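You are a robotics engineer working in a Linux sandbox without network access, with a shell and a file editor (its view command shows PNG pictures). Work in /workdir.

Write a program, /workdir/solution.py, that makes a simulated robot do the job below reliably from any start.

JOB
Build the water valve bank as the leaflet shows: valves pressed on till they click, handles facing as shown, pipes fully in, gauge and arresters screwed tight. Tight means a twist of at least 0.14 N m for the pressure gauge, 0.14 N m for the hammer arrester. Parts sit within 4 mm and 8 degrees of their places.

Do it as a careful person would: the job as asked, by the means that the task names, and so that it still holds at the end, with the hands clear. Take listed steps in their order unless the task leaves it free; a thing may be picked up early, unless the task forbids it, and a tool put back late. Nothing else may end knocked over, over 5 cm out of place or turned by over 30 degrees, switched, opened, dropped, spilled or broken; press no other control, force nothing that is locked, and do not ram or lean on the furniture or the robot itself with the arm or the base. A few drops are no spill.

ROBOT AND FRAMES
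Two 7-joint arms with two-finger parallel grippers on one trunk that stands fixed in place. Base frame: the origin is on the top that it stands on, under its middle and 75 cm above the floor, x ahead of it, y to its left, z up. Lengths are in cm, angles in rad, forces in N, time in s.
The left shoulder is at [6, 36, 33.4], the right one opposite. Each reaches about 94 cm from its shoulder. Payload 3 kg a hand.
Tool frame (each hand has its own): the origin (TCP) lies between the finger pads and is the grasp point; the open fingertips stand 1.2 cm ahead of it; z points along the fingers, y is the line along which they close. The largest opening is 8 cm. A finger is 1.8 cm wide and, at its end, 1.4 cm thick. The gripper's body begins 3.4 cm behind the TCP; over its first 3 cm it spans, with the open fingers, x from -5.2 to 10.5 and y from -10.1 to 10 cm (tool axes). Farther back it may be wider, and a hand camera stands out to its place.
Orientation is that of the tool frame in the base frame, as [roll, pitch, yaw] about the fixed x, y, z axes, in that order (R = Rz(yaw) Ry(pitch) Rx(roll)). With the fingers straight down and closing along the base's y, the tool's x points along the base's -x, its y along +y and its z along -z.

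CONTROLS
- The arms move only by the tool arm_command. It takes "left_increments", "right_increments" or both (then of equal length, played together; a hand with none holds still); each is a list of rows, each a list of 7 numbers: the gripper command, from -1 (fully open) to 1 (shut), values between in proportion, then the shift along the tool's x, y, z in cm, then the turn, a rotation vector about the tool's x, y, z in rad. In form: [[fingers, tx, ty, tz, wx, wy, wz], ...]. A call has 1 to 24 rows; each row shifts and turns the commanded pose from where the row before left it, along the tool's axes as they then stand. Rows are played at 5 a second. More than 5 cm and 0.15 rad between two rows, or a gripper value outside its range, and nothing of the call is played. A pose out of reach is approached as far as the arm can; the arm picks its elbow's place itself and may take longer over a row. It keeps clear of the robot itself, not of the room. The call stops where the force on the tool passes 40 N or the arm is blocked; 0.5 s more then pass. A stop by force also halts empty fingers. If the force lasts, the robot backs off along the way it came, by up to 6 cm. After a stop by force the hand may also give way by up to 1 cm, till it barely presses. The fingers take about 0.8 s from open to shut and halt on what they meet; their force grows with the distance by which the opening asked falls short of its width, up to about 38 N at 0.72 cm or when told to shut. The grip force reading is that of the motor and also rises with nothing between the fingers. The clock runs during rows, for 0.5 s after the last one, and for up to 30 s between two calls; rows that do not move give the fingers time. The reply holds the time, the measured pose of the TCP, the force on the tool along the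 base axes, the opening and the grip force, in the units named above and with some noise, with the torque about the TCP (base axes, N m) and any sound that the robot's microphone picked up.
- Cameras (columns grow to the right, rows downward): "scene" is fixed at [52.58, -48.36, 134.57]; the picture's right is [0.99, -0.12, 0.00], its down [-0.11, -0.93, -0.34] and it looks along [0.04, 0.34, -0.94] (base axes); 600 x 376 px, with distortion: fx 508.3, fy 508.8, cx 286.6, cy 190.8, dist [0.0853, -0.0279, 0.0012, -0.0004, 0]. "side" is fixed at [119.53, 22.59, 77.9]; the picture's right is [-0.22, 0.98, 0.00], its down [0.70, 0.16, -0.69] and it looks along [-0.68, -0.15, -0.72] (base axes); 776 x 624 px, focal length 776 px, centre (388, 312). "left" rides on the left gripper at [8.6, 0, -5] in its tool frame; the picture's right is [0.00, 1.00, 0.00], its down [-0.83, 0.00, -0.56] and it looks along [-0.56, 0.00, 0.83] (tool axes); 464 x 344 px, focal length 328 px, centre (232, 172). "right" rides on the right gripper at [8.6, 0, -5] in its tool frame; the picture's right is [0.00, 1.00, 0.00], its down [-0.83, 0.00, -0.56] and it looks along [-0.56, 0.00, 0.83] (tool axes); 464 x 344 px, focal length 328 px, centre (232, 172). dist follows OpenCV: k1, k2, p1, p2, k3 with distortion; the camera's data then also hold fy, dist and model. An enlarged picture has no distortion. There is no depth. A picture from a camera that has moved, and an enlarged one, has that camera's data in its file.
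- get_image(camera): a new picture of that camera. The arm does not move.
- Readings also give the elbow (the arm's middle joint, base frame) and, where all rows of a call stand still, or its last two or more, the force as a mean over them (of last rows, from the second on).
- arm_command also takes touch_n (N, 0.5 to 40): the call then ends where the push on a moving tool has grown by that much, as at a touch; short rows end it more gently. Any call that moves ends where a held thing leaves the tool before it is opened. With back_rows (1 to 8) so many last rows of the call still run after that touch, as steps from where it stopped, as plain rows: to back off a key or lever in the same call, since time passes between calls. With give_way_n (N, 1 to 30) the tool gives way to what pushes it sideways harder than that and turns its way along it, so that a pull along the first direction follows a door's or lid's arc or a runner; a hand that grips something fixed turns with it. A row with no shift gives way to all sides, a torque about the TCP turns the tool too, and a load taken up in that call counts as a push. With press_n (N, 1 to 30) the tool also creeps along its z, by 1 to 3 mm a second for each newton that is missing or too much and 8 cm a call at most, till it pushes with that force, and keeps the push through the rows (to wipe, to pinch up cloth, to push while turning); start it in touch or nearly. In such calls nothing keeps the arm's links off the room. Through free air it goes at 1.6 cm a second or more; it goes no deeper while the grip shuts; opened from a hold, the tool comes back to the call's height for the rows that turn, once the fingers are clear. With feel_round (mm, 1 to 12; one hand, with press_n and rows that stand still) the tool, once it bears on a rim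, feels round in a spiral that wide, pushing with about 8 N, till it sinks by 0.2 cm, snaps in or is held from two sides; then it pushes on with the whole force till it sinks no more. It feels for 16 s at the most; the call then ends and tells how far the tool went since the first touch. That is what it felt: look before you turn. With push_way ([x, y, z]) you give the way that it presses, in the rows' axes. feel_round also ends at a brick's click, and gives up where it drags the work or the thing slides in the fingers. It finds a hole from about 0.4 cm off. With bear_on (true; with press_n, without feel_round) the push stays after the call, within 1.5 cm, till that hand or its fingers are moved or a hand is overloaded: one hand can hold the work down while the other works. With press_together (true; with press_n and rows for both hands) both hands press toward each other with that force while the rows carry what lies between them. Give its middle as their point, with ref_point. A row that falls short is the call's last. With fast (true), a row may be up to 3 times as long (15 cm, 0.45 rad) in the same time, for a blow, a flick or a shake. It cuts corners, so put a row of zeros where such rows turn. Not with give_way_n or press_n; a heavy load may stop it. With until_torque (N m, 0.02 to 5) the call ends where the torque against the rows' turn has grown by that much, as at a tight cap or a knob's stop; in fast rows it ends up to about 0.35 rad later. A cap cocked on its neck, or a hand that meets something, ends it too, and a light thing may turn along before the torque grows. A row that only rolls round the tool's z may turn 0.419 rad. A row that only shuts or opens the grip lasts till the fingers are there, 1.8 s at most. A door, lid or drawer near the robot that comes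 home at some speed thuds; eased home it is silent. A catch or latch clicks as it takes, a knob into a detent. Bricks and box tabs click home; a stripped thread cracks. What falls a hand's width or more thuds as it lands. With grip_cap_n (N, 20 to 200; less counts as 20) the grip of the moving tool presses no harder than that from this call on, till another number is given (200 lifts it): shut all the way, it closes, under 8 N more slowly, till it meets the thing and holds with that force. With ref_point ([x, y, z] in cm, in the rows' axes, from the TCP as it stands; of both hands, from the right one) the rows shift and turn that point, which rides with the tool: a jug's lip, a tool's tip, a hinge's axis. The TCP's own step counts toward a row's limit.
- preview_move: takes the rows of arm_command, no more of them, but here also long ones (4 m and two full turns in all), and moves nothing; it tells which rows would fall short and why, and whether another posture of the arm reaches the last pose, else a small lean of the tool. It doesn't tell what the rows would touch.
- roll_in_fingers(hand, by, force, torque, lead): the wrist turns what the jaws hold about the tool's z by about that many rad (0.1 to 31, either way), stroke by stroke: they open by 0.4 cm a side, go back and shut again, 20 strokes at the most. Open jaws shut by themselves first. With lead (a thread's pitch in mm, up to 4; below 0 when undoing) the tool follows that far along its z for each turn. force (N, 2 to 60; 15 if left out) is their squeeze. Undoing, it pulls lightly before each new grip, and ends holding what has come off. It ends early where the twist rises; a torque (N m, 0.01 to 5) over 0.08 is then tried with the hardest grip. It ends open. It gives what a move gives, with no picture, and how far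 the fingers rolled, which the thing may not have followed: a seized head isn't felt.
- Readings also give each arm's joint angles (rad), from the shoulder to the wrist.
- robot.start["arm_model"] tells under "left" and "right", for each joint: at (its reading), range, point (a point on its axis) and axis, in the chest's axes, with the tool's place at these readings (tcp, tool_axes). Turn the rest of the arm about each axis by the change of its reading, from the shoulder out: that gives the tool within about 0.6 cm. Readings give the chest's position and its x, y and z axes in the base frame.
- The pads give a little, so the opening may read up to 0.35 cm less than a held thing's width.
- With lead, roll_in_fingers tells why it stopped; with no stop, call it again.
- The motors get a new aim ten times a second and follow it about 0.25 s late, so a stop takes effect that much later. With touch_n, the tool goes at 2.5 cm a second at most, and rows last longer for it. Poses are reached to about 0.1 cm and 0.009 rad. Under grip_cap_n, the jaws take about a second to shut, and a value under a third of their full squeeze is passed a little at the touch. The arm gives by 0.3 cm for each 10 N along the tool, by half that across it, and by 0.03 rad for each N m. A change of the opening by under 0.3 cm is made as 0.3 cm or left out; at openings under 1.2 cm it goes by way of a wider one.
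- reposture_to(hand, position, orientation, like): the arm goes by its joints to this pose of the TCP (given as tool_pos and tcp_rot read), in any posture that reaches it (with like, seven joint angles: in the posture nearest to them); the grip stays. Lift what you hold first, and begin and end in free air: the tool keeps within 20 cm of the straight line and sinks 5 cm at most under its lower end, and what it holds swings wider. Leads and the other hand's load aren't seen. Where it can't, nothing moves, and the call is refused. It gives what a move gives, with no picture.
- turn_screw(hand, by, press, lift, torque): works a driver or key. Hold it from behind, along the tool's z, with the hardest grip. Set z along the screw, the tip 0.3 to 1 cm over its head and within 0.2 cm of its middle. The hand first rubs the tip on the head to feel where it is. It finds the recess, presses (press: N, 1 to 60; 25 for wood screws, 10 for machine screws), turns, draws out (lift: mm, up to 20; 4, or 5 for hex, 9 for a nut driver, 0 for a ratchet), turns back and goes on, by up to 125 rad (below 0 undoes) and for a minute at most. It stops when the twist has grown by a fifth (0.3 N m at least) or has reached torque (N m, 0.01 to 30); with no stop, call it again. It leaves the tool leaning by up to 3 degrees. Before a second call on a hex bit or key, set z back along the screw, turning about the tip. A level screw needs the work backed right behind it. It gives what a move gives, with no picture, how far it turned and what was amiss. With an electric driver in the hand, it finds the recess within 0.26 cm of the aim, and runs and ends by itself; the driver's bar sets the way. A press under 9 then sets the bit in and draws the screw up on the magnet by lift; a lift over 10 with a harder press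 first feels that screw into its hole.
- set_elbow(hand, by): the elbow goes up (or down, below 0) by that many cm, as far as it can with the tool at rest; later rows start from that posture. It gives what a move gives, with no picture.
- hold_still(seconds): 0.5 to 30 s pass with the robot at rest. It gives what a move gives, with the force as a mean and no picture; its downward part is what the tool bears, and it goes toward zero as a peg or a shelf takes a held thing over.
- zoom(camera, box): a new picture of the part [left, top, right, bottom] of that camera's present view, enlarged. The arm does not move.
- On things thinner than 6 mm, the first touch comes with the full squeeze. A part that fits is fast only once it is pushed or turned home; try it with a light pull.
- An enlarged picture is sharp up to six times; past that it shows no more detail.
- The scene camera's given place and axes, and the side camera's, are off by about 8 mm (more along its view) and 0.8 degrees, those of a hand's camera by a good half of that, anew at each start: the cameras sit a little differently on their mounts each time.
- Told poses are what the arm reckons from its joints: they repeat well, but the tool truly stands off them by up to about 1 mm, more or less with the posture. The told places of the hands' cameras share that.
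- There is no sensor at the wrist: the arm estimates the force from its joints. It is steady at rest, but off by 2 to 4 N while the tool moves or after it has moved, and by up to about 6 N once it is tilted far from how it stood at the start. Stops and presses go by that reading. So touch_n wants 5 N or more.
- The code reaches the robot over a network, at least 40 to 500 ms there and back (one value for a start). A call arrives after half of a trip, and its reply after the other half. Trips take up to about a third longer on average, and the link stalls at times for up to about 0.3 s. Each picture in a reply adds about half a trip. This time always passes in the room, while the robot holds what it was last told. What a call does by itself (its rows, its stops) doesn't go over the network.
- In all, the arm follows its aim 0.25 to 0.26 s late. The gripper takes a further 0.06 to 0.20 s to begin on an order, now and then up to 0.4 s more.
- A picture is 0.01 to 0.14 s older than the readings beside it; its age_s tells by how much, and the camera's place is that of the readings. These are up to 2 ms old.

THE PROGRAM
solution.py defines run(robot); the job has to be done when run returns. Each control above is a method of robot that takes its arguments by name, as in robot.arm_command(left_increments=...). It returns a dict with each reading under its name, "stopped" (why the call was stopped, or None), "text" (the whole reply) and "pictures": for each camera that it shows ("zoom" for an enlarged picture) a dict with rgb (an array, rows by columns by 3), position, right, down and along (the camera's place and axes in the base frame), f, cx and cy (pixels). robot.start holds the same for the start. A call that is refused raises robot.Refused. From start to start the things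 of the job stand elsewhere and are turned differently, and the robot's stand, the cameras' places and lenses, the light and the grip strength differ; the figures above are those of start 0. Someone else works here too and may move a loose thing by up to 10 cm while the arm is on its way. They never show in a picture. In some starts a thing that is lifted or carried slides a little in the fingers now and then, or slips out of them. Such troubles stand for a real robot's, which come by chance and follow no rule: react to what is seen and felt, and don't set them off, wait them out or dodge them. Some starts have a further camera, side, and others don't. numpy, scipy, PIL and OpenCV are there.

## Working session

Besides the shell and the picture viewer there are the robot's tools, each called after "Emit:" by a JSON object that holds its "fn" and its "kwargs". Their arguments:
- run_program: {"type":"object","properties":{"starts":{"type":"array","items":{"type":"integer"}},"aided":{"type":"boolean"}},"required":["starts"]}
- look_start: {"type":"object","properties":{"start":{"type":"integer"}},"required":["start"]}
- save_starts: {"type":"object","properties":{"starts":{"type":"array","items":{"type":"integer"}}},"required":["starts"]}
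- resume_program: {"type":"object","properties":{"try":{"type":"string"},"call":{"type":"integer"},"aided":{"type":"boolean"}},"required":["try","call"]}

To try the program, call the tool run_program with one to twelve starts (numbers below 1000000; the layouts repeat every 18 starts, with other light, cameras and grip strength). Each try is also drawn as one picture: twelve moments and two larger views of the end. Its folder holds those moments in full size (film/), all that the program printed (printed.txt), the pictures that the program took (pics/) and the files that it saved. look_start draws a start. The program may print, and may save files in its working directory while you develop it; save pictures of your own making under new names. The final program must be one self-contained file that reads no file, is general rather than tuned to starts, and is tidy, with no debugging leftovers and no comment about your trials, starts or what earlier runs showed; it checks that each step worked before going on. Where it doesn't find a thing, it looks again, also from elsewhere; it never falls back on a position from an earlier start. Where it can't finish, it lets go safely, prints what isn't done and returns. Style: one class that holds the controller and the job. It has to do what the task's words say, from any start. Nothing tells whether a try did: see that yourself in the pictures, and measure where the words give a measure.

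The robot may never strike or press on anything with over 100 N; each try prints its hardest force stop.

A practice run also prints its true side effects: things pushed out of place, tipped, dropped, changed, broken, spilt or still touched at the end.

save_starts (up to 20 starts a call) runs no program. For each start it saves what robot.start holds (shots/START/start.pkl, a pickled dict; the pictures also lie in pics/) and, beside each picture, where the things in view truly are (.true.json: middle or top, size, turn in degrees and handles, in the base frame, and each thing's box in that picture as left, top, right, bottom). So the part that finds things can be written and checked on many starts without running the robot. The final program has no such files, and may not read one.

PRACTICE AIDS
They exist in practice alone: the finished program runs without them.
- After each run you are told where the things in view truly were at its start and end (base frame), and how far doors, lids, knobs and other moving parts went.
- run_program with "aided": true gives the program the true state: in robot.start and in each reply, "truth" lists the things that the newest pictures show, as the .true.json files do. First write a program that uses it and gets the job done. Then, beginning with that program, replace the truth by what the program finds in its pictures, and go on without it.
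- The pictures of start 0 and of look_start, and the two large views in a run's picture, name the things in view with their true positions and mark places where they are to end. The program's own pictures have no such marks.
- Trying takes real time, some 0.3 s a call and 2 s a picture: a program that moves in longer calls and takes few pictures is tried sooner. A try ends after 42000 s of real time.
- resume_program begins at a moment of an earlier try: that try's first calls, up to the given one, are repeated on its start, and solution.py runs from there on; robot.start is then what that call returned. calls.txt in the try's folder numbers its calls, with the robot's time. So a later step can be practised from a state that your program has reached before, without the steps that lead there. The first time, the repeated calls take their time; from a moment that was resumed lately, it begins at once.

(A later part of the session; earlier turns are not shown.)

```bash
cd /workdir && cat src/40_arm.py src/50_control.py
```

```text
# ---------------------------------------------------------------- the robot's own shape and joints

HANDS = ("left", "right")
OTHER = dict(zip(HANDS, HANDS[::-1]))
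FINGER = [loft((1.2, (-.9, .9), (0, 1.3)), (-1.0, (-.95, .95), (0, 1.45))),
          loft((-1.0, (-.95, .95), (0, 1.45)), (-2.5, (-1.05, 1.05), (0, 2.6)), (-3.6, (-1.05, 1.05), (0, 2.6)))]
PALM = [loft((-3.5, (-2, 2), (-10.1, 10.1)), (-8, (-3.2, 3.2), (-10.4, 10.4)), (-11, (-3.2, 3.2), (-10.4, 10.4))),
        block(PLAIN, (-5.2, -2), (-1.7, 1.7), (-8.7, -5))]
CAMERA_HOUSING = [loft((-4.6, (7.6, 10.5), (-1.6, 1.6)), (-9, (7, 11.4), (-2, 2))),
                  block(PLAIN, (2, 10), (-2, 2), (-11, -7.5))]
FINGER_POINTS = skin(FINGER, 0.5).points
PALM_POINTS = skin(PALM + CAMERA_HOUSING, 1.3).points
CAMERA = frame((8.6, 0, -5), axes_from((-0.56, 0, 0.83), Y))
MAST = rod(PLAIN, 0, 90, 6.5, at=(-1, -2.5, 0))


def finger_poses(width):
    return frame(width / 2 * Y), turned(math.pi * Z) @ frame(width / 2 * Y)


def hand_bodies(tool, width, housing=True):
    return ([body(FINGER, tool @ pose) for pose in finger_poses(width)]
            + [body(PALM + CAMERA_HOUSING if housing else PALM, tool)])


def finger_points(width):
    return np.vstack([apply(pose, FINGER_POINTS) for pose in finger_poses(width)])


def hand_rooms(tools, widths, obstacles, enough):
    """Clearance of a hand at each of these poses, if it has any; the palm is given a wider berth than the fingers."""
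    tools, sides = np.array(tools), np.sign(finger_points(1)[:, 1:2]) * Y
    fingers = finger_points(0) + np.reshape(widths, (-1, 1, 1)) / 2 * sides
    rooms = distances(apply(tools, fingers), obstacles, enough).min(1)
    free = rooms > -0.3
    rooms[free] = np.minimum(rooms[free], distances(apply(tools[free], PALM_POINTS), obstacles, enough + 0.4).min(1) - 0.4)
    return rooms


def hand_room(tools, width, obstacles, enough):
    return hand_rooms(tools, width, obstacles, enough).min()


def grasp_rooms(tools, openings, obstacles):
    """Clearance of a hand that comes in along its fingers to each of these poses, and then lifts."""
    rooms = hand_rooms(tools, openings, obstacles, 0.7)
    for step, size in ((backed, 2), (backed, 5), (backed, 16), (raised, 3), (raised, 7)):
        if (free := rooms > -0.3).any():
            rooms[free] = np.minimum(rooms[free], hand_rooms(step(tools[free], size), openings[free], obstacles, 0.7))
    return rooms


def looking_at(target, distance, side, lean):
    """The tool pose that shows the target from that distance, with the camera toward the given side."""
    axes = axes_from(-Z, heading(side)) @ rot(lean * Y)
    camera = frame(axes=axes) @ CAMERA
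    return frame(target - distance * camera[:3, 2] - camera[:3, 3], axes)


def arm_chain(model, chest):
    """Joint lines, tool pose and link shapes, all as they stand at the model's readings."""
    points, axes = apply(chest, model["point"]), np.array([unit(a) for a in model["axis"]]) @ chest[:3, :3].T
    across, _, along = np.array(model["tool_axes"])
    tool = chest @ frame(model["tcp"], axes_from(along, across))
    shoulder, upper, elbow, wrist = points[1:5]
    back = unit(axes[4] * (axes[4] @ (elbow - wrist)))
    side = axes[5] * np.sign(axes[0, 2])  # the arms are mirror images, and their forearms bulge inward
    links = {0: [capsule(6.5, shoulder - 7 * axes[1], shoulder + 7 * axes[1])],
             1: [capsule(6.5, 0.3 * shoulder + 0.7 * upper, upper)],
             2: [capsule(6.5, elbow - 6 * axes[3], elbow + 6 * axes[3])],
             4: [capsule(6.5, wrist + 36 * back, wrist + 21 * back),
                 capsule(5, wrist + 21 * back, wrist + 17 * back + 7.5 * side, wrist + 8.5 * side, wrist + 4 * side)],
             5: [capsule(5.5, wrist, *apply(tool, [-25 * Z, -15 * Z]))]}
    cross = np.array([np.cross(axis, -np.eye(3)) for axis in axes])
    low, high = np.array(model["range"]).T
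    return SimpleNamespace(at=np.array(model["at"]), low=low, high=high, points=points, axes=axes, cross=cross,
                           tool=tool, links=links, skins={k: skin(shape, 3.0).points for k, shape in links.items() if k},
                           pedestal=rod(PLAIN, 0, shoulder[2] + 5, 9, at=shoulder * (1, 1, 0)))


def link_motions(arm, postures):
    """How each link has moved from where it stood at the model's readings, for a stack of postures."""
    angles = (np.atleast_2d(postures) - arm.at)[..., None, None]
    turns = np.eye(3) + np.sin(angles) * arm.cross + (1 - np.cos(angles)) * (arm.cross @ arm.cross)
    motions = np.tile(np.eye(4), turns.shape[:2] + (1, 1))
    motions[..., :3, :3] = turns
    motions[..., :3, 3] = arm.points - np.einsum("nkij,kj->nki", turns, arm.points)
    for k in range(1, 7):
        motions[:, k] = motions[:, k - 1] @ motions[:, k]
    return motions


def tool_poses(arm, postures):
    return link_motions(arm, postures)[:, -1] @ arm.tool


def strain(arm, postures):
    """Per joint: grows near the ends of the ranges and as the elbow or the wrist swing aside."""
    share = (2 * postures - arm.low - arm.high) / (arm.high - arm.low)
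    return 2 * share ** 10 + np.array([0, 0, 0.25, 0, 0.05, 0, 0]) * postures ** 2


def reaching(arm, goal, seeds, ease=0.0):
    """The postures, found from the seeds, that put the tool at the goal; `ease` relaxes them."""
    postures = np.array(seeds, float, ndmin=2)
    low, high = arm.low + 0.1, arm.high - 0.1
    for step in range(45 if ease else 12):
        motions = link_motions(arm, postures)
        tool, turns = motions[:, -1] @ arm.tool, motions[..., :3, :3]
        axes = np.einsum("nkij,kj->nki", turns, arm.axes)
        levers = tool[:, None, :3, 3] - motions[..., :3, 3] - np.einsum("nkij,kj->nki", turns, arm.points)
        effect = np.concatenate([np.cross(axes, levers) / 40, axes], 2)
        miss = np.hstack([(goal[:3, 3] - tool[:, :3, 3]) / 40,
                          rotvec(goal[:3, :3] @ tool[:, :3, :3].transpose(0, 2, 1))])
        wish = (strain(arm, postures - 0.01) - strain(arm, postures + 0.01)) / 0.02
        wish = np.clip(wish * ease * (step < 35), -0.15, 0.15)
        rest = miss - np.einsum("nk,nkc->nc", wish, effect)
        normal = effect.transpose(0, 2, 1) @ effect + 1e-4 * np.eye(6)
        change = wish + (effect @ np.linalg.solve(normal, rest[..., None]))[..., 0]
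        change *= 0.5 / np.maximum(np.abs(change).max(1, keepdims=True), 0.5)
        postures = np.clip(postures + change, low, high)
    return postures[np.abs(miss).max(1) < 2e-3]


def rows_between(start, end, fingers, stride):
    distance, angle = gap(start, end)
    count = max(1, math.ceil(max(distance / stride, angle / 0.13)))
    poses = [between(start, end, k / count) for k in range(count + 1)]
    steps = [inverse(a) @ b for a, b in zip(poses, poses[1:])]
    return [[fingers, *step[:3, 3].tolist(), *rotvec(step).tolist()] for step in steps]


# ---------------------------------------------------------------- the controller and the job

SEED_SPREAD = np.random.default_rng(0).normal(size=(32, 7)) * (1.0, 0.3, 0.4, 0.4, 0.8, 0.5, 1.6)
PARKING = {hand: frame((36, side * 66, 40), axes_from(-Z, heading(-side * 2.2))) for hand, side in zip(HANDS, (1, -1))}

# A station: the x and y looked at, the distance, the side that the camera is on, and the tool's lean.
CALIBRATION_STATIONS = [(0, 0, 27, -QUARTER, 0), (-9, 0, 25, math.pi, 0.35), (8, 0, 27, QUARTER, 0),
                        (9, 0, 22, -2.4, 0), (-6, 0, 22, -0.8, 0), (0, 0, 30, 2.4, 0)]
SURVEY_STATIONS = [
    {"right": [(-24, 5, 37, -QUARTER, 0), (-10, 8, 35, -2.4, 0)],
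     "left": [(28, 2, 33, math.pi, 0), (28, 1, 33, 1.9, 0), (-31, -2, 35, 0, 0), (-28, 4, 35, 2.4, 0.25)]},
    {"right": [(-33, 2, 30, -0.8, 0), (-10, 12, 30, -QUARTER, 0.2), (-8, -9, 32, -QUARTER, 0)],
     "left": [(34, 8, 30, 2.6, 0), (5, 0, 36, math.pi, 0.3), (-33, -7, 28, -0.8, 0.25), (-31, 12, 28, 0, 0.25)]},
    {"right": [(-15, -8, 34, math.pi, 0.2), (5, -5, 34, -2.2, 0.2)],
     "left": [(40, 15, 36, math.pi, 0), (10, 12, 32, -QUARTER, 0.2), (25, -5, 32, 2.6, 0.2), (-42, 2, 34, 0, 0)]}]
# Where hands may meet: a spot above the board and an extra height. Where a part may be put down.
MEETING_SPOTS = [((x, y, 0), height) for height in (0, 4, 9) for x, y in ((-24, 2), (-17, -1), (-30, 0))]
FREE_SPOTS = [*itertools.product((-36, -32.6, -29, -25.8, -22), (-2.7, 5.2, 12)), *((x, 13) for x in range(-16, 38, 4))]


class ValveBankJob:
    """Steps that fail raise RuntimeError; `mount` catches it, makes things safe and tries again."""

    def __init__(self, robot):
        self.robot = robot
        self.reading = dict(robot.start)
        chest = frame(robot.start["chest position"], np.array(robot.start["chest axes"]).T)
        self.arms = {hand: arm_chain(robot.start["arm_model"][hand], chest) for hand in HANDS}
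        self.fingers = {hand: -1.0 for hand in HANDS}
        self.held = {}
        self.mounts = {camera: body([], gain=np.ones(3, np.float32), aligned=False) for camera in robot.start["pictures"]}
        self.fixed_cameras = {name: picture for name, picture in robot.start["pictures"].items() if name not in HANDS}
        self.table, self.stand = body(TABLE), body([MAST] + [arm.pedestal for arm in self.arms.values()])
        self.bank, self.board, self.rack, self.leaflet = body([]), body([]), body([]), body([])
        self.unseen, self.grounds = body(UNSEEN_TABLE), (self.board, self.bank)
        self.loose, self.mounted = [], []
        self.snags = []  # tool poses at which a grasp came to nothing

    # ------------------------------------------------------------ readings and moves

    def call(self, control, **arguments):
        try:
            reply = getattr(self.robot, control)(**arguments)
        except self.robot.Refused as refusal:
            raise RuntimeError(f"{control} was refused ({refusal})") from None
        self.reading.update(reply)
        for hand, hold in self.held.items():
            hold.part.pose = self.tool(hand) @ hold.grip
        return reply

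    def tool(self, hand):
        axes = Rotation.from_euler("xyz", self.reading[hand + "_tcp_rot"]).as_matrix()
        return frame(self.reading[hand + "_tool_pos"], axes)

    def joints(self, hand):
        return np.array(self.reading[hand + "_joint angles"])

    def width(self, hand):
        return self.reading[hand + "_width"]

    def play(self, hand, rows, **options):
        for first in range(0, len(rows), 24):
            reply = self.call("arm_command", **{hand + "_increments": rows[first:first + 24]}, **options)
            if reply["stopped"]:
                break
        return reply

    def stay(self, hand, count, **options):
        return self.play(hand, [[self.fingers[hand]] + [0.0] * 6] * count, **options)

    def open_to(self, hand, width):
        self.fingers[hand] = 1 - width / 4
        self.stay(hand, 1)

    def slide(self, hand, goal, stride=3.0, **options):
        """A straight move that may end early; returns why it did."""
        return self.play(hand, rows_between(self.tool(hand), goal, self.fingers[hand], stride), **options)["stopped"]

    def move(self, hand, goal, stride=3.0, **options):
        """A straight move that has to arrive; a second go takes up what the arm had given under a load."""
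        for _ in range(2):
            stopped = self.slide(hand, goal, stride, **options)
            distance, angle = gap(self.tool(hand), goal)
            if stopped or distance < 0.25 or np.linalg.norm(self.reading[hand + "_force"]) > 8:
                break
        if distance > 0.6 or angle > 0.05:
            raise RuntimeError(f"the {hand} hand did not arrive ({stopped or 'it fell short'})")

    # ------------------------------------------------------------ planning clear of things

    def link_bodies(self, hand, posture):
        motions = link_motions(self.arms[hand], posture)[0]
        return [body(shape, motions[k]) for k, shape in self.arms[hand].links.items()]

    def arm_bodies(self, hand, posture, width):
        return self.link_bodies(hand, posture) + hand_bodies(tool_poses(self.arms[hand], posture)[0], width)

    def things(self, *left_out):
        return [self.table, self.stand, self.rack, self.unseen] + self.scenery(*left_out)

    def scenery(self, *left_out):
        return without([self.bank, self.board, self.leaflet] + self.loose + self.mounted, *left_out)

    def obstacles(self, hand):
        other = OTHER[hand]
        load = [self.held[other].part] if other in self.held else []
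        return self.things() + self.arm_bodies(other, self.joints(other), self.width(other)) + load

    def link_points(self, hand, postures):
        arm = self.arms[hand]
        motions = link_motions(arm, postures)
        return np.vstack([apply(motions[:, k], points).reshape(-1, 3) for k, points in arm.skins.items()])

    def posture_for(self, hand, poses, obstacles):
        """The easiest posture at the first pose from which straight moves lead through the others.

        Returns it with its cost, or None.
        """
        arm = self.arms[hand]
        found = reaching(arm, poses[-1], np.vstack([self.joints(hand), (arm.low + arm.high) / 2 + SEED_SPREAD]), 0.6)
        costs = strain(arm, found).sum(1) + 0.03 * np.abs(found - self.joints(hand)).max(1)
        for k in sorted(np.unique(costs.round(1), return_index=True)[1], key=costs.__getitem__):
            chain = [found[k:k + 1]]
            for pose in poses[-2::-1]:
                chain.append(reaching(arm, pose, chain[-1]) if len(chain[-1]) else chain[-1])
            if costs[k] < 2 and len(chain[-1]) and clearance(self.link_points(hand, np.vstack(chain)), obstacles, 2) > 1:
                return chain[-1][0], strain(arm, np.vstack(chain)).sum(1).max()
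        return None

    def route(self, hand, end):
        """Postures from the present one to `end`, with free joint moves between them.

        Where it can, the way leads high enough to clear even parts that stand where none are known.
        """
        arm, start, obstacles = self.arms[hand], self.joints(hand), self.obstacles(hand)
        cushion = [body(UNSEEN_PARTS, self.board.pose)] if self.board.shape else []
        carried = [PALM_POINTS, finger_points(self.width(hand))[::3]]
        if hand in self.held:
            carried.append(apply(self.held[hand].grip, self.held[hand].part.kind.skin.points[::3]))
        carried, known = np.vstack(carried), {}

        def room(a, b):
            key = (a.tobytes(), b.tobytes())
            if key not in known:
                steps = np.linspace(a, b, 1 + math.ceil(np.abs(b - a) @ (20, 20, 12, 14, 6, 6, 4)))
                points = np.vstack([self.link_points(hand, steps), *apply(tool_poses(arm, steps), carried)])
                known[key] = clearance(points, obstacles, 2.5), clearance(points, cushion, 1.0)
            return known[key]

        def lifted(posture):
            pose = tool_poses(arm, posture)[0]
            inward = unit((arm.points[0] - pose[:3, 3]) * (1, 1, 0)) * (np.linalg.norm(pose[:2, 3] - arm.points[0, :2]) > 65)
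            return [posture] + [above for height in (7, 15, 25)
                                for above in reaching(arm, frame(height * (Z + 0.3 * inward)) @ pose, posture)]

        def length(way):
            return sum(1 + np.abs(b - a).max() for a, b in zip(way, way[1:]) if a is not b)

        routes = sorted(([start, a, b, end] for a, b in itertools.product(lifted(start), lifted(end))), key=length)
        middles = np.clip((start + end) / 2 + 0.4 * SEED_SPREAD - (0, 0.3, 0, 0, 0, 0, 0), arm.low + 0.15, arm.high - 0.15)
        routes += [[start, a, middle, b, end] for middle in middles for _, a, b, _ in routes[len(routes) // 2::4]]
        needed = min(room(start, start)[0], room(end, end)[0]) - 0.4
        for cushioned, way in itertools.product((True, False), routes):
            legs = list(zip(way, way[1:]))
            if (not cushioned or all(room(*leg)[1] > 0.5 for leg in legs[1:-1])) and all(room(*leg)[0] > needed for leg in legs):
                return [start] + [b for a, b in legs if a is not b]
        raise RuntimeError(f"no free way for the {hand} arm")

    def swing(self, hand, start, end, pose=None):
        """A move by the joints, split where it would curve too far; rows stand in if it is refused."""
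        poses = tool_poses(self.arms[hand], np.linspace(start, end, 9))
        path = poses[:, :3, 3]
        curve = np.linalg.norm(path - np.linspace(path[0], path[-1], 9), axis=1).max()
        if curve > 14 or path[:, 2].min() < min(path[0, 2], path[-1, 2]) - 3:
            self.swing(hand, start, (start + end) / 2)
            self.swing(hand, (start + end) / 2, end, pose)
            return
        pose = poses[-1] if pose is None else pose
        try:
            stopped = self.call("reposture_to", hand=hand, position=pose[:3, 3].tolist(), like=end.tolist(),
                                orientation=Rotation.from_matrix(pose[:3, :3]).as_euler("xyz").tolist())["stopped"]
        except RuntimeError:
            chain = [self.tool(hand), *poses[1:-1], pose]
            rows = [row for a, b in zip(chain, chain[1:]) for row in rows_between(a, b, self.fingers[hand], 4.0)]
            stopped = self.play(hand, rows)["stopped"]
        if stopped or gap(self.tool(hand), pose)[0] > 1.5:
            raise RuntimeError(f"the {hand} arm did not get through ({stopped or 'out of reach'})")

    def travel(self, hand, *poses):
        """Goes through free air to the first pose, in a posture that also suits the others."""
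        plan = self.posture_for(hand, poses, self.obstacles(hand))
        if plan is None:
            raise RuntimeError(f"the {hand} arm cannot reach there")
        way = self.route(hand, plan[0])
        for start, end in zip(way, way[1:]):
            self.swing(hand, start, end, poses[0] if end is way[-1] else None)

    def park(self, hand):
        if gap(self.tool(hand), PARKING[hand])[0] > 2:
            self.travel(hand, PARKING[hand])
```

```bash
cd /workdir && cat src/60_looking.py
```

```text
    # ------------------------------------------------------------ looking

    def look(self, camera, box=None):
        if camera in HANDS:
            picture = self.call("get_image", camera=camera)["pictures"][camera]
        else:
            height, width = self.fixed_cameras[camera]["rgb"].shape[:2]
            picture = self.call("zoom", camera=camera, box=box or [0, 0, width, height])["pictures"]["zoom"]
        screens = [self.stand, self.rack]
        for hand in HANDS:
            screens += hand_bodies(self.tool(hand), self.width(hand), hand != camera)
            screens += self.link_bodies(hand, self.joints(hand)) if hand != camera else []
        return view_of(picture, self.mounts[camera], screens)

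    def tile(self, camera, x):
        """An enlarged view from a fixed camera of the board around that x."""
        whole = view_of(self.fixed_cameras[camera], self.mounts[camera])
        middle = apply(self.board.pose, (x, 3, 3))
        half = whole.size / 2 * min(48 * scale_at(whole, middle) / whole.size[1], 1)
        centre = np.clip(project(whole, middle), half, whole.size - half)
        return self.look(camera, np.clip([centre - half, centre + half], 0, whole.size).ravel().tolist())

    def peer(self, hand, station):
        """A view from a station, which is given in the board's frame; None if the hand cannot get there."""
        x, y, distance, side, lean = station
        pose = self.board.pose @ looking_at((x, y, 3), distance, side, lean)
        if hand_room([pose], self.width(hand), self.obstacles(hand), 3) < 2:
            return None
        try:
            self.travel(hand, pose)
        except RuntimeError:
            return None
        return self.look(hand)

    def put_board(self, pose):
        """At the start the manifold lies in the middle of the board, and so tells where that is."""
        for thing in (self.bank, self.board, self.rack, self.unseen):
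            thing.pose = pose

    def find_bank(self):
        def views():
            yield from (self.look(camera) for camera in self.fixed_cameras)
            for hand, side in zip(HANDS, (1, -1)):
                self.travel(hand, looking_at((55, side * 10, 0), 55, math.pi, 0))
                yield self.look(hand)
                self.park(hand)

        pose = next((pose for view in views() if (pose := manifold_in(view)) is not None), None)
        if pose is None:
            raise RuntimeError("the manifold was not found")
        self.bank.shape, self.board.shape, self.rack.shape = MANIFOLD.shape, BOARD, RACK
        self.unseen.shape = UNSEEN_PARTS
        self.put_board(pose)

    def align_fixed_cameras(self):
        """Corrects their places by the bank, and finds the leaflet with them."""
        sightings = []
        for camera in self.fixed_cameras:
            mount = self.mounts[camera]
            mount.pose = np.eye(4)
            mount.aligned = fit(self.bank, [self.tile(camera, 0)], [], [freedom(mount, 0.9, 0.015)],
                                (4, 3, 2, 1, 0.5, 0.25)) > 0.6
            if mount.aligned:
                mount.gain = mount.gain * balance([self.look(camera)], self.board, [self.bank])
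            else:
                mount.pose = np.eye(4)
            sightings.append(leaflet_in(self.look(camera), self.board))
        clarity, pose = max(sightings, key=lambda sighting: sighting[0])
        self.leaflet.shape, self.leaflet.pose = (LEAFLET, pose) if clarity > 0.07 else (BEHIND_BOARD, self.board.pose)

    def calibrate(self):
        """Finds where each hand's camera truly sits, and with them where the bank is."""
        views = []
        for hand in ("right", "left"):
            self.align_fixed_cameras()
            own = []
            for station in CALIBRATION_STATIONS:
                if len(own) < 4 and (view := self.peer(hand, station)):
                    if not views + own and (pose := manifold_in(view)) is not None:
                        self.put_board(pose)
                    own.append(view)
            self.park(hand)
            views += own
            free = [level_freedom(self.bank)] + [freedom(self.mounts[name], (0.4, 0.4, 0.9), 0.01) for name in HANDS]
            fit(self.bank, views, [], free, (1.5, 1.0, 0.6))
            free += [freedom(view.station, 0.05, 0.001) for view in views]
            if len(own) < 2 or fit(self.bank, views, [], free, (0.4, 0.2, 0.12)) < 0.6:
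                raise RuntimeError(f"the {hand} hand's camera could not be calibrated")
            self.put_board(self.bank.pose)
            self.mounts[hand].gain = balance(own, self.board, [self.bank])
        self.align_fixed_cameras()

    def needed(self, kind):
        """How many parts of the kind should be lying about."""
        taken = self.mounted + [hold.part for hold in self.held.values()]
        return sum(seat.kind is kind for seat in STEPS) - sum(thing.kind is kind for thing in taken)

    def missing(self):
        return [kind for kind in KINDS if sum(thing.kind is kind for thing in self.loose) < self.needed(kind)]

    def search(self, views):
        """Checks the known loose parts against the views, and seeks the missing ones in them."""
        for thing in list(self.loose):
            others = self.scenery(thing)
            if any(in_sight(view, thing, others) > 0.8 for view in views):
                trial = confirmed(thing, views, self.grounds, others)
                self.loose = without(self.loose, thing) + [trial] * int(trial.match > 0.55)
        for usual in (True, True, False):
            for thing in new_parts(views, self.missing(), usual, self.grounds, self.scenery()):
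                if any(thing.kind is kind for kind in self.missing()):
                    self.loose.append(thing)

    def survey(self, kinds):
        """Looks the board over, from further stations as long as any part of these kinds is missing."""
        self.unseen.shape = UNSEEN_PARTS
        for hand in HANDS:
            self.park(hand)
        cameras = [camera for camera in self.fixed_cameras if self.mounts[camera].aligned]
        if self.mounted:
            any(self.follow_bank(self.tile(camera, 0)) is not None for camera in cameras)
        for stations in SURVEY_STATIONS:
            views = [self.tile(camera, x) for camera in cameras for x in (-30, -8, 29)]
            for hand, own in stations.items():
                views = [view for station in own if (view := self.peer(hand, station))] + views
                self.park(hand)
            self.search(views)
            if len(without(kinds, *self.missing())) == len(kinds):
                break
        self.unseen.shape = []

    def glance(self, view, target):
        """Brings what a hand's view shows up to date; returns whether the target is still there."""
        for thing in list(self.loose):
            others, trial = self.scenery(thing), copy_of(thing)
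            if thing is target or in_sight(view, thing, others) > 0.8:
                trial.match = settle(trial, [view], self.grounds, others)
                if trial.match < (0.5 if thing is target else 0.35):
                    self.loose = without(self.loose, thing)
                elif thing is target or gap(trial.pose, thing.pose)[0] > 0.7:
                    bed(trial, [view], self.grounds, others)
                    thing.pose = trial.pose
        kinds = [kind for kind in KINDS if self.needed(kind)]
        self.loose += [thing for thing in new_parts([view], kinds, True, self.grounds, self.scenery()) if thing.match > 0.68]
        return any(thing is target for thing in self.loose)

    def holds(self, hand):
        return abs(self.width(hand) - self.held[hand].width) < 0.55

    def check_hold(self, hand):
        """Measures how the part sits in the fingers: as it was taken, unless the view shows that it slid."""
        hold, view, tool = self.held[hand], self.look(hand), self.tool(hand)
        pads = tool[:3, ::2]
        downward = frame(axes=np.roll(axes_from(tool[:3, 1], -pads @ pads[2] + 0.01 * tool[:3, 2]), -1, axis=1))
        others = self.scenery(hold.part)

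        def trial(drop, shift, slack, spans):
            thing = body(hold.part.shape, frame(drop * downward[:3, 2]) @ tool @ hold.taken, kind=hold.part.kind)
            turn = slack * (0.006 + 0.01 * Y + 0.03 * thing.kind.handle * np.abs(thing.pose[:3, 2] @ downward[:3, :3]))
            thing.match = fit(thing, [view], others, [part_freedom(thing, shift, turn, downward, inverse(hold.taken)[:3, 3])], spans)
            thing.merit = thing.match + pinned(thing, view, others, downward[:3, 2])
            return thing

        best = steady = trial(0, (0.1, 0.1, 0.1), 1, (0.3, 0.15, 0.1))
        for drop in (0, 0.8, 1.6, 2.4):
            if best.merit < 1.8:
                slid = trial(drop, (0.13, 0.1, 2.5), 1 + hold.part.kind.handle, (0.8, 0.4, 0.2, 0.12, 0.1))
                best = slid if slid.merit > max(best.merit, steady.merit + 0.2) else best
        if not self.holds(hand) or best.match < 0.4:
            raise RuntimeError(f"the {hold.part.kind.name} is not in the {hand} hand as it should be")
        hold.part.pose, hold.grip = best.pose, inverse(tool) @ best.pose
        if best is not steady:
            hold.taken = hold.grip
        return view

    def follow_bank(self, view, *left_out):
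        """The manifold lies loose, so it is found anew; returns its pose as this very view shows it, or None."""
        shape = sum((moved(thing.shape, thing.place) for thing in without(self.mounted, *left_out)), self.bank.shape)
        in_the_way = self.loose + list(left_out)

        def trial(pose, slack, spans):
            built = body(shape, pose)
            free = freedom(built, (slack, slack, 0.12), (0.002, 0.002, slack / 25))
            built.match = fit(built, [view], in_the_way, [free], spans)
            return built

        best = trial(self.bank.pose, 0.2, (0.4, 0.2, 0.12))
        if best.match < 0.8:
            far = trial(self.bank.pose, 1.5, (1.5, 1.0, 0.6, 0.3, 0.2, 0.12))
            best = far if far.match > best.match + 0.04 else best
        if best.match < 0.5 and (pose := manifold_in(view)) is not None:
            best = max(best, trial(pose, 1.0, (0.6, 0.3, 0.2, 0.12)), key=lambda built: built.match)
        if best.match < 0.45:
            return None
        self.bank.pose = frame(best.pose[:3, 3] * (1, 1, 0), axes_from(Z, best.pose[:3, 0]))
        for thing in without(self.mounted, *(hold.part for hold in self.held.values())):
            thing.pose = self.bank.pose @ thing.place
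        return best.pose

    def seat_in(self, view, seat, thing):
        """The seat's pose as this very view shows it, which takes out the errors of arm and camera."""
        pose = self.follow_bank(view, thing)
        if pose is None:
            raise RuntimeError("the manifold is not where it was")
        return frame(apply(pose, seat.pose[:3, 3]), (self.bank.pose @ seat.pose)[:3, :3])

    def check_seat(self, view, thing):
        """Measures how a mounted part stands on its seat; returns whether that is as the leaflet shows."""
        trial = copy_of(thing)
        place = self.seat_in(view, thing.seat, thing)
        trial.pose = place @ inverse(thing.seat.pose) @ thing.place
        free = part_freedom(trial, (0.05, 0.05, 1.0), (0.005, 0.005, 0.3), None, (0, 0, 0))
        if fit(trial, [view], self.scenery(thing), [free], (1.5, 0.8, 0.4, 0.2, 0.12)) < 0.45:
            self.mounted = without(self.mounted, thing)
            raise RuntimeError(f"the {thing.kind.name} did not stay on its seat")
        offset = inverse(place) @ trial.pose
        height, spin = offset[2, 3], rotvec(offset)[2]
        thing.place = raised(thing.seat.pose, height * (height > 0.3)) @ turned(spin * Z)
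        thing.pose = self.bank.pose @ thing.place
        return height < 0.3 and abs(spin) < 0.07
```

```bash
cd /workdir && cat src/70_handling.py src/80_joining.py
```

```text
    # ------------------------------------------------------------ choosing how to hold a part

    def placing(self, hand, grip, kind, place):
        """The best tool pose that puts a part so held at the place, with its cost; or None."""
        things, options = self.things(), []
        for spin in [0] if kind.handle else around(12):
            tool = place @ turned(spin * Z) @ inverse(grip)
            room = hand_room([tool, raised(tool, 3)], 2 * kind.girth + 1.2, things, 1.2)
            if room > 0.3 and (posture := self.posture_for(hand, [raised(tool, 12), raised(tool, 5), tool], things)):
                options.append((posture[1] + 1.2 - room, tool))
        return min(options, key=lambda option: option[0], default=None)

    def grasp_options(self, parts, uses):
        """Free ways to take the parts from above, roughly cheapest first, with the least cost still to come."""
        options, things = [], self.things()
        for thing in parts:
            squares = np.array([grasp.pose for grasp in thing.kind.grasps])
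            for flip, (skew, penalty) in itertools.product(thing.kind.flips, SKEWS):
                tools = thing.pose @ flip @ squares @ skew
                options += [(grasp.cost + penalty + 2.5 * math.acos(-max(tool[2, 2], -1)), thing, flip, grasp, skew, tool)
                            for k in np.flatnonzero(tools[:, 2, 2] < -0.7)
                            for grasp, tool in [(thing.kind.grasps[k], tools[k])]
                            if grasp.use in uses and not (penalty and grasp.use == MOUNT)]
        options.sort(key=lambda option: option[0])
        for first in range(0, len(options), 100):
            batch = options[first:first + 100]
            tools, widths = np.array([option[5] for option in batch]), np.array([option[3].width for option in batch])
            plays = [(widths + play, grasp_rooms(tools, widths + play, things), penalty) for play, penalty in ((1.6, 0), (0.9, 0.6))]
            for k, (cost, thing, flip, grasp, skew, tool) in enumerate(batch):
                extra, opening = min((penalty + 2 * max(0.5 - rooms[k], 0) if rooms[k] > 0.12 else math.inf, openings[k])
                                     for openings, rooms, penalty in plays)
                if extra < math.inf and hand_room([flip @ grasp.pose], grasp.width + 0.4, [body(thing.shape)], 0.1) > 0.03:
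                    extra += 1.5 * sum(distance < 1 and angle < 0.3 for distance, angle in (gap(tool, snag) for snag in self.snags))
                    yield cost, SimpleNamespace(cost=cost + extra, part=thing, flip=flip, grasp=grasp, skew=skew,
                                                tool=tool, opening=opening)

    def plan_pick(self, parts, seat=None, uses=(MOUNT, PASS, SHIFT)):
        """The cheapest free and reachable way to take one of the parts, for that seat or just away."""
        things, best, reaches, placings = self.things(), None, {}, {}
        for least, plan in self.grasp_options(parts, uses):
            if best and least + 0.15 > best.cost:
                break
            for hand in HANDS if not best or plan.cost + 0.15 < best.cost else ():
                way = [backed(plan.tool, 16), backed(plan.tool, 7), plan.tool]
                region = hand, id(plan.part), (5 * plan.tool[:3, ::2][:, :2]).round().astype(int).tobytes()
                if plan.cost + reaches.get(region, 0) + 0.15 > (best.cost if best else 1e9):
                    continue
                posture = self.posture_for(hand, way, things)
                reaches[region] = posture[1] if posture else math.inf
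                total = plan.cost + reaches[region]
                if posture and seat and plan.grasp.use == MOUNT:
                    key = hand, seat.kind.handle and id(plan.grasp)
                    if key not in placings:
                        placings[key] = self.placing(hand, inverse(plan.grasp.pose), seat.kind, self.bank.pose @ seat.pose)
                    total += 0.3 * placings[key][0] if placings[key] else math.inf
                if total < (best.cost if best else math.inf):
                    best = SimpleNamespace(**{**vars(plan), "hand": hand, "cost": total})
        return best

    def plan_meeting(self, giver, seat):
        """Where the other hand can take the part over by its top; the hands lean toward each other."""
        taker, hold, things, options = OTHER[giver], self.held[giver], self.things(), []
        kind = hold.part.kind
        giving = hand_bodies(np.eye(4), hold.width) + hand_bodies(np.eye(4), hold.width + 1.6)
        mounting = [grasp for grasp in kind.grasps if grasp.use == MOUNT]
        for flip, grasp in itertools.product(kind.flips, mounting):
            relative = hold.grip @ flip @ grasp.pose
            room = hand_room([backed(relative, distance) for distance in (0, 3, 7)], grasp.width + 1.4, giving, 1.0)
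            if room > 0.15:
                options.append((grasp.cost - room, flip, grasp, relative))
        toward = math.atan2(*(self.arms[taker].points[0] - self.arms[giver].points[0])[1::-1])
        best = None
        for cost, flip, grasp, relative in sorted(options, key=lambda option: option[0])[:10]:
            if best and cost + 0.6 > best.cost:
                break
            placing = self.placing(taker, inverse(grasp.pose), kind, self.bank.pose @ seat.pose)
            meeting = frame(relative[:3, 3] / 2, axes_from(Z + relative[:3, 2] - 0.05 * X, Z - relative[:3, 2]))
            for (spot, height), swing, roll in itertools.product(MEETING_SPOTS, (0, -0.4, 0.4), (0, -0.4, 0.4)):
                total = cost + 0.3 * placing[0] + 0.05 * height + 0.2 * abs(roll) if placing else math.inf
                if total + 0.6 > (best.cost if best else 1e9):
                    continue
                axes = axes_from(-Z, heading(toward + swing)) @ rot(roll * X)
                offer = frame(apply(self.board.pose, spot) + (12 + height) * Z, axes) @ inverse(meeting)
                take = offer @ relative
                if hand_room([offer, take], 6, things, 3) < 2.2:
                    continue
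                first = self.posture_for(giver, [offer, backed(offer, 12)], things)
                if first:
                    arm = self.arm_bodies(giver, first[0], hold.width)
                    second = self.posture_for(taker, [backed(take, 18), backed(take, 7), take], things + arm)
                    if second and total + first[1] + second[1] < (best.cost if best else math.inf):
                        best = SimpleNamespace(cost=total + first[1] + second[1], offer=offer, flip=flip, grasp=grasp)
        return best

    # ------------------------------------------------------------ taking, passing and putting down

    def shut_on(self, hand, thing, grasp):
        self.fingers[hand] = 1.0
        self.stay(hand, 1, grip_cap_n=200)
        if abs(self.width(hand) - grasp.width) > 0.55:
            self.open_to(hand, min(grasp.width + 1.6, 8))
            raise RuntimeError(f"the {hand} hand missed the {thing.kind.name}")
        met, closing = inverse(thing.pose) @ self.tool(hand), grasp.pose[:3, 1]
        centred = met[:3, 3] + closing * (closing @ (grasp.pose[:3, 3] - met[:3, 3]))
        grip = inverse(frame(centred, np.roll(axes_from(closing, met[:3, 2]), -1, axis=1)))
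        self.held[hand] = SimpleNamespace(part=thing, grip=grip, taken=grip, width=self.width(hand), lay=thing.pose)

    def let_go(self, hand, play=1.2):
        self.open_to(hand, min(self.held.pop(hand).width + play, 8))

    def approach(self, plan):
        self.park(OTHER[plan.hand])
        self.travel(plan.hand, backed(plan.tool, 16), backed(plan.tool, 7), plan.tool)
        self.open_to(plan.hand, plan.opening)

    def pick(self, plan):
        """Closes in on a part, looking twice on the way; returns False if things are not as planned."""
        hand, thing = plan.hand, plan.part
        self.approach(plan)
        for distance in (7, 2.5):
            present = self.glance(self.look(hand), thing)
            tool = thing.pose @ plan.flip @ plan.grasp.pose @ plan.skew
            shift, turn = gap(tool, plan.tool)
            room = grasp_rooms(tool[None], np.array([plan.opening]), self.things())[0]
            if not present or shift > 1.5 or turn > 0.3 or room < -0.03:
                self.slide(hand, backed(plan.tool, 16))
                return False
            self.move(hand, backed(tool, distance), **({"touch_n": 10} if distance < 7 else {}))
        self.snags.append(tool)
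        self.move(hand, tool, 0.5, touch_n=10)
        thing.pose = thing.pose @ plan.flip
        self.shut_on(hand, thing, plan.grasp)
        self.snags.pop()
        self.loose = without(self.loose, thing)
        self.move(hand, raised(self.tool(hand), 3), 1.0)
        self.slide(hand, raised(self.tool(hand), 10))
        self.check_hold(hand)
        return True

    def hand_over(self, giver, meeting):
        taker, hold = OTHER[giver], self.held[giver]
        self.travel(giver, meeting.offer, backed(meeting.offer, 12))
        self.check_hold(giver)
        take = hold.part.pose @ meeting.flip @ meeting.grasp.pose
        self.open_to(taker, meeting.grasp.width + 1.4)
        self.travel(taker, backed(take, 18), backed(take, 7), take)
        self.move(taker, backed(take, 6))
        self.check_hold(giver)
        thing = body(hold.part.shape, hold.part.pose @ meeting.flip, kind=hold.part.kind)
        free = part_freedom(thing, 0.12, 0.01, None, thing.kind.middle)
        fit(thing, [self.look(taker)], self.scenery(), [free], (0.5, 0.25, 0.12))
        take = thing.pose @ meeting.grasp.pose
        if hand_room([take], self.width(taker), hand_bodies(self.tool(giver), hold.width), 1) < 0:
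            raise RuntimeError(f"the {thing.kind.name} has slid too far to be passed on")
        self.move(taker, backed(take, 2.5), 1.5)
        self.move(taker, take, 0.5, touch_n=10)
        self.shut_on(taker, thing, meeting.grasp)
        self.let_go(giver, 1.6)
        self.move(giver, backed(self.tool(giver), 12), 2.0)
        self.check_hold(taker)
        self.park(giver)

    def put_down(self, hand):
        """Sets the part on a free spot of the board: upright if the hold allows, else as it lay."""
        hold, things, options = self.held[hand], self.things(), []
        kind = hold.part.kind
        rest = kind.rests[0].pose if hold.grip[2, 2] < -0.7 else frame(axes=hold.lay[:3, :3])
        rest = frame(-apply(rest, kind.middle) * (1, 1, 0) - apply(rest, corners_of(kind.shape))[:, 2].min() * Z) @ rest
        for spot, spin in itertools.product(FREE_SPOTS, around(8)):
            place = self.board.pose @ frame((*spot, BOARD_TOP), rot(spin * Z)) @ rest
            tool = place @ inverse(hold.grip)
            room = min(clearance(apply(place, kind.skin.points), without(things, self.table, self.board), 3),
                       hand_room([tool, backed(tool, 5)], hold.width + 1.2, without(things, self.table, self.board), 3))
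            if room > 0.8:
                reach = np.linalg.norm(tool[:2, 3] - self.arms[hand].points[0, :2])
                options.append((0.03 * abs(reach - 48) - room, tool, place))
        best = (math.inf, None, None)
        for cost, tool, place in sorted(options, key=lambda option: option[0]):
            if cost + 0.3 < best[0] and (posture := self.posture_for(hand, [raised(tool, 13), tool], things)):
                best = min(best, (cost + 2 * posture[1], tool, place), key=lambda option: option[0])
        _, tool, place = best
        if tool is None:
            raise RuntimeError(f"there is no free spot for the {kind.name}")
        self.travel(hand, raised(tool, 13), tool)
        self.move(hand, raised(tool, 2), touch_n=10)
        self.slide(hand, raised(tool, -1.0), 0.2, touch_n=6)
        self.let_go(hand)
        self.loose.append(body(kind.shape, place, kind=kind))
        self.withdraw(hand)

    def withdraw(self, hand):
        self.slide(hand, backed(self.tool(hand), 4), 1.5)
        self.slide(hand, raised(self.tool(hand), 9))

    def fetch(self, seat):
        """Ends with a hand holding a part for the seat by its top, along its axis; returns that hand."""
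        for _ in range(8):
            wanted = [thing for thing in self.loose if thing.kind is seat.kind]
            in_the_way = [other for other in without(self.loose, *wanted)
                          if any(np.linalg.norm(middle_of(other) - middle_of(thing)) < 8 for thing in wanted)]
            plan = self.plan_pick(wanted, seat) or self.plan_pick(in_the_way)
            if plan is None:
                break
            if not self.pick(plan):
                continue
            if plan.part.kind is seat.kind and plan.grasp.use == MOUNT:
                return plan.hand
            if plan.part.kind is seat.kind and plan.grasp.use == PASS and (meeting := self.plan_meeting(plan.hand, seat)):
                self.hand_over(plan.hand, meeting)
                return OTHER[plan.hand]
            self.put_down(plan.hand)
        raise RuntimeError(f"no {seat.kind.name} could be taken")

    # ------------------------------------------------------------ joining

    def aim(self, hand, seat):
        """Looks at the held part and its seat; returns the tool pose that would seat it."""
        hold = self.held[hand]
        place = self.seat_in(self.check_hold(hand), seat, hold.part)
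        if not seat.kind.handle:
            place[:3, :3] = axes_from(Z, hold.part.pose[:3, 0])
        return place @ inverse(hold.grip)

    def push(self, hand, force, **options):
        """Presses straight down for a while; returns how far the hand sank."""
        before = self.tool(hand)
        self.stay(hand, 8, press_n=force, push_way=(-before[2, :3]).tolist(), **options)
        return before[2, 3] - self.tool(hand)[2, 3]

    def set_on(self, hand, seat):
        """Brings the held part down till it has entered its mate, and counts it as mounted."""
        kind, place, thing = seat.kind, self.bank.pose @ seat.pose, self.held[hand].part
        placing = self.placing(hand, self.held[hand].grip, kind, place)
        if placing is None:
            raise RuntimeError(f"the {kind.name} cannot be seated the way it is held")
        top = max([11.0] + [other.pose[2, 3] + other.kind.length for other in self.mounted])
        self.travel(hand, raised(placing[1], top + 3 - place[2, 3]), raised(placing[1], 5), placing[1])
        goal = self.aim(hand, seat)
        self.move(hand, raised(goal, self.tool(hand)[2, 3] - goal[2, 3]))
        self.move(hand, raised(goal, kind.entry + 3), touch_n=10)

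        def entered():
            return self.tool(hand)[2, 3] - goal[2, 3] < kind.entry - 0.35

        for attempt in range(5):
            for height in (1.2, 0.4):
                goal = self.aim(hand, seat)
                self.move(hand, raised(goal, kind.entry + height), 1.0, touch_n=10)
            self.slide(hand, goal, 0.25, touch_n=6)
            feeling = {"feel_round": 1 + attempt} if attempt and not entered() else {}
            self.push(hand, 8 if kind.threaded else 24, **feeling)
            goal = self.aim(hand, seat)
            if entered():
                thing.seat, thing.place, thing.right = seat, seat.pose, False
                self.mounted.append(thing)
                return thing
            self.push(hand, 4)
            self.move(hand, raised(self.tool(hand), 1.5), 0.5)
        raise RuntimeError(f"the {kind.name} did not go onto its mate")

    def press_home(self, hand, seat):
        """Presses till the part sinks no more, squares its handle and lets go; returns whether it is firm."""
        firm = any(self.push(hand, 30) < 0.03 for _ in range(6))
        self.push(hand, 5)
        for _ in range(3 if seat.kind.handle else 0):
            tool, goal = self.tool(hand), self.aim(hand, seat)
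            spin = rotvec(goal[:3, :3] @ tool[:3, :3].T)[2]
            if abs(spin) < 0.03:
                break
            axis = frame(self.held[hand].part.pose[:3, 3])
            self.slide(hand, axis @ turned(spin * Z) @ inverse(axis) @ tool)
        self.let_go(hand)
        return firm

    def screw_tight(self, hand, seat):
        """Runs the part down its thread, then twists on till the fingers slip; returns whether it is tight."""
        width, tool = self.held[hand].width, self.tool(hand)
        centre = self.held[hand].part.pose[:2, 3]
        self.let_go(hand)
        self.slide(hand, frame((*centre, tool[2, 3]), axes_from(-Z, tool[:3, 0])))
        for _ in range(6):
            text = self.call("roll_in_fingers", hand=hand, by=6.28, force=15, torque=0.2, lead=2.0)["text"]
            if "rose" in text or "nothing" in text:
                break
        self.fingers[hand] = 1.0
        self.stay(hand, 1, grip_cap_n=20 if width > 4 else 200)
        self.play(hand, [[1.0, 0, 0, 0, 0, 0, 0.05]] * 9)
        twist = self.stay(hand, 3)[hand + "_wrist_torque"][2]
        self.open_to(hand, width + 1.2)
        return twist - self.stay(hand, 3)[hand + "_wrist_torque"][2] > 1.4 * TIGHT

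    def secure(self, hand, thing):
        """Fastens a held part that has entered its mate, lets go and looks whether it is right."""
        fast = self.screw_tight(hand, thing.seat) if thing.kind.threaded else self.press_home(hand, thing.seat)
        self.move(hand, backed(self.tool(hand), 6), 2.0)
        thing.right = self.check_seat(self.look(hand), thing) and fast
        self.slide(hand, raised(self.tool(hand), 7))

    def grip_again(self, thing):
        """Takes a mounted part by its top once more; returns the hand."""
        plan = self.plan_pick([thing], uses=[MOUNT])
        if plan is None:
            raise RuntimeError(f"the mounted {thing.kind.name} cannot be gripped again")
        hand = plan.hand
        self.approach(plan)
        self.move(hand, backed(plan.tool, 7), touch_n=10)
        self.check_seat(self.look(hand), thing)
        tool = thing.pose @ plan.grasp.pose
        self.move(hand, backed(tool, 3), touch_n=10)
        self.move(hand, tool, 0.5, touch_n=10)
        self.shut_on(hand, thing, plan.grasp)
        return hand

    # ------------------------------------------------------------ the job

    def recover(self):
        """Puts down whatever is still held and gets both hands clear."""
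        for hand in HANDS:
            if hand in self.held and (not self.holds(hand) or len(self.held) > 1 or hasattr(self.held[hand].part, "seat")):
                self.let_go(hand)
        for hand in sorted(HANDS, key=lambda hand: hand in self.held):
            if gap(self.tool(hand), PARKING[hand])[0] > 2:
                self.withdraw(hand)
            if hand in self.held:
                self.put_down(hand)
            self.park(hand)

    def mount(self, seat):
        """Gets a part onto the seat and fast, mending what goes wrong on the way; returns whether it did."""
        troubled = False
        for _ in range(8):
            try:
                if troubled:
                    self.recover()
                    self.survey([seat.kind])
                    troubled = False
                thing = next((thing for thing in self.mounted if thing.seat is seat), None)
                if thing and thing.right:
                    return True
                if thing is None:
                    hand = self.fetch(seat)
                    thing = self.set_on(hand, seat)
                else:
                    hand = self.grip_again(thing)
                self.secure(hand, thing)
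            except RuntimeError as trouble:
                print(f"{seat.name}: {trouble}")
                troubled = True
        return False

    def begin(self):
        for hand in HANDS:
            self.slide(hand, raised(self.tool(hand), 8))
            self.park(hand)
        self.find_bank()
        self.calibrate()
        self.survey(KINDS)

    def work(self):
        try:
            self.begin()
            all(self.mount(seat) for seat in STEPS)
            self.recover()
        except RuntimeError as trouble:
            print(f"Stopped: {trouble}")
        undone = without(STEPS, *(thing.seat for thing in self.mounted if thing.right))
        print("Not done: " + ", ".join(seat.name for seat in undone) if undone else "The valve bank is built.")


def run(robot):
    ValveBankJob(robot).work()
```

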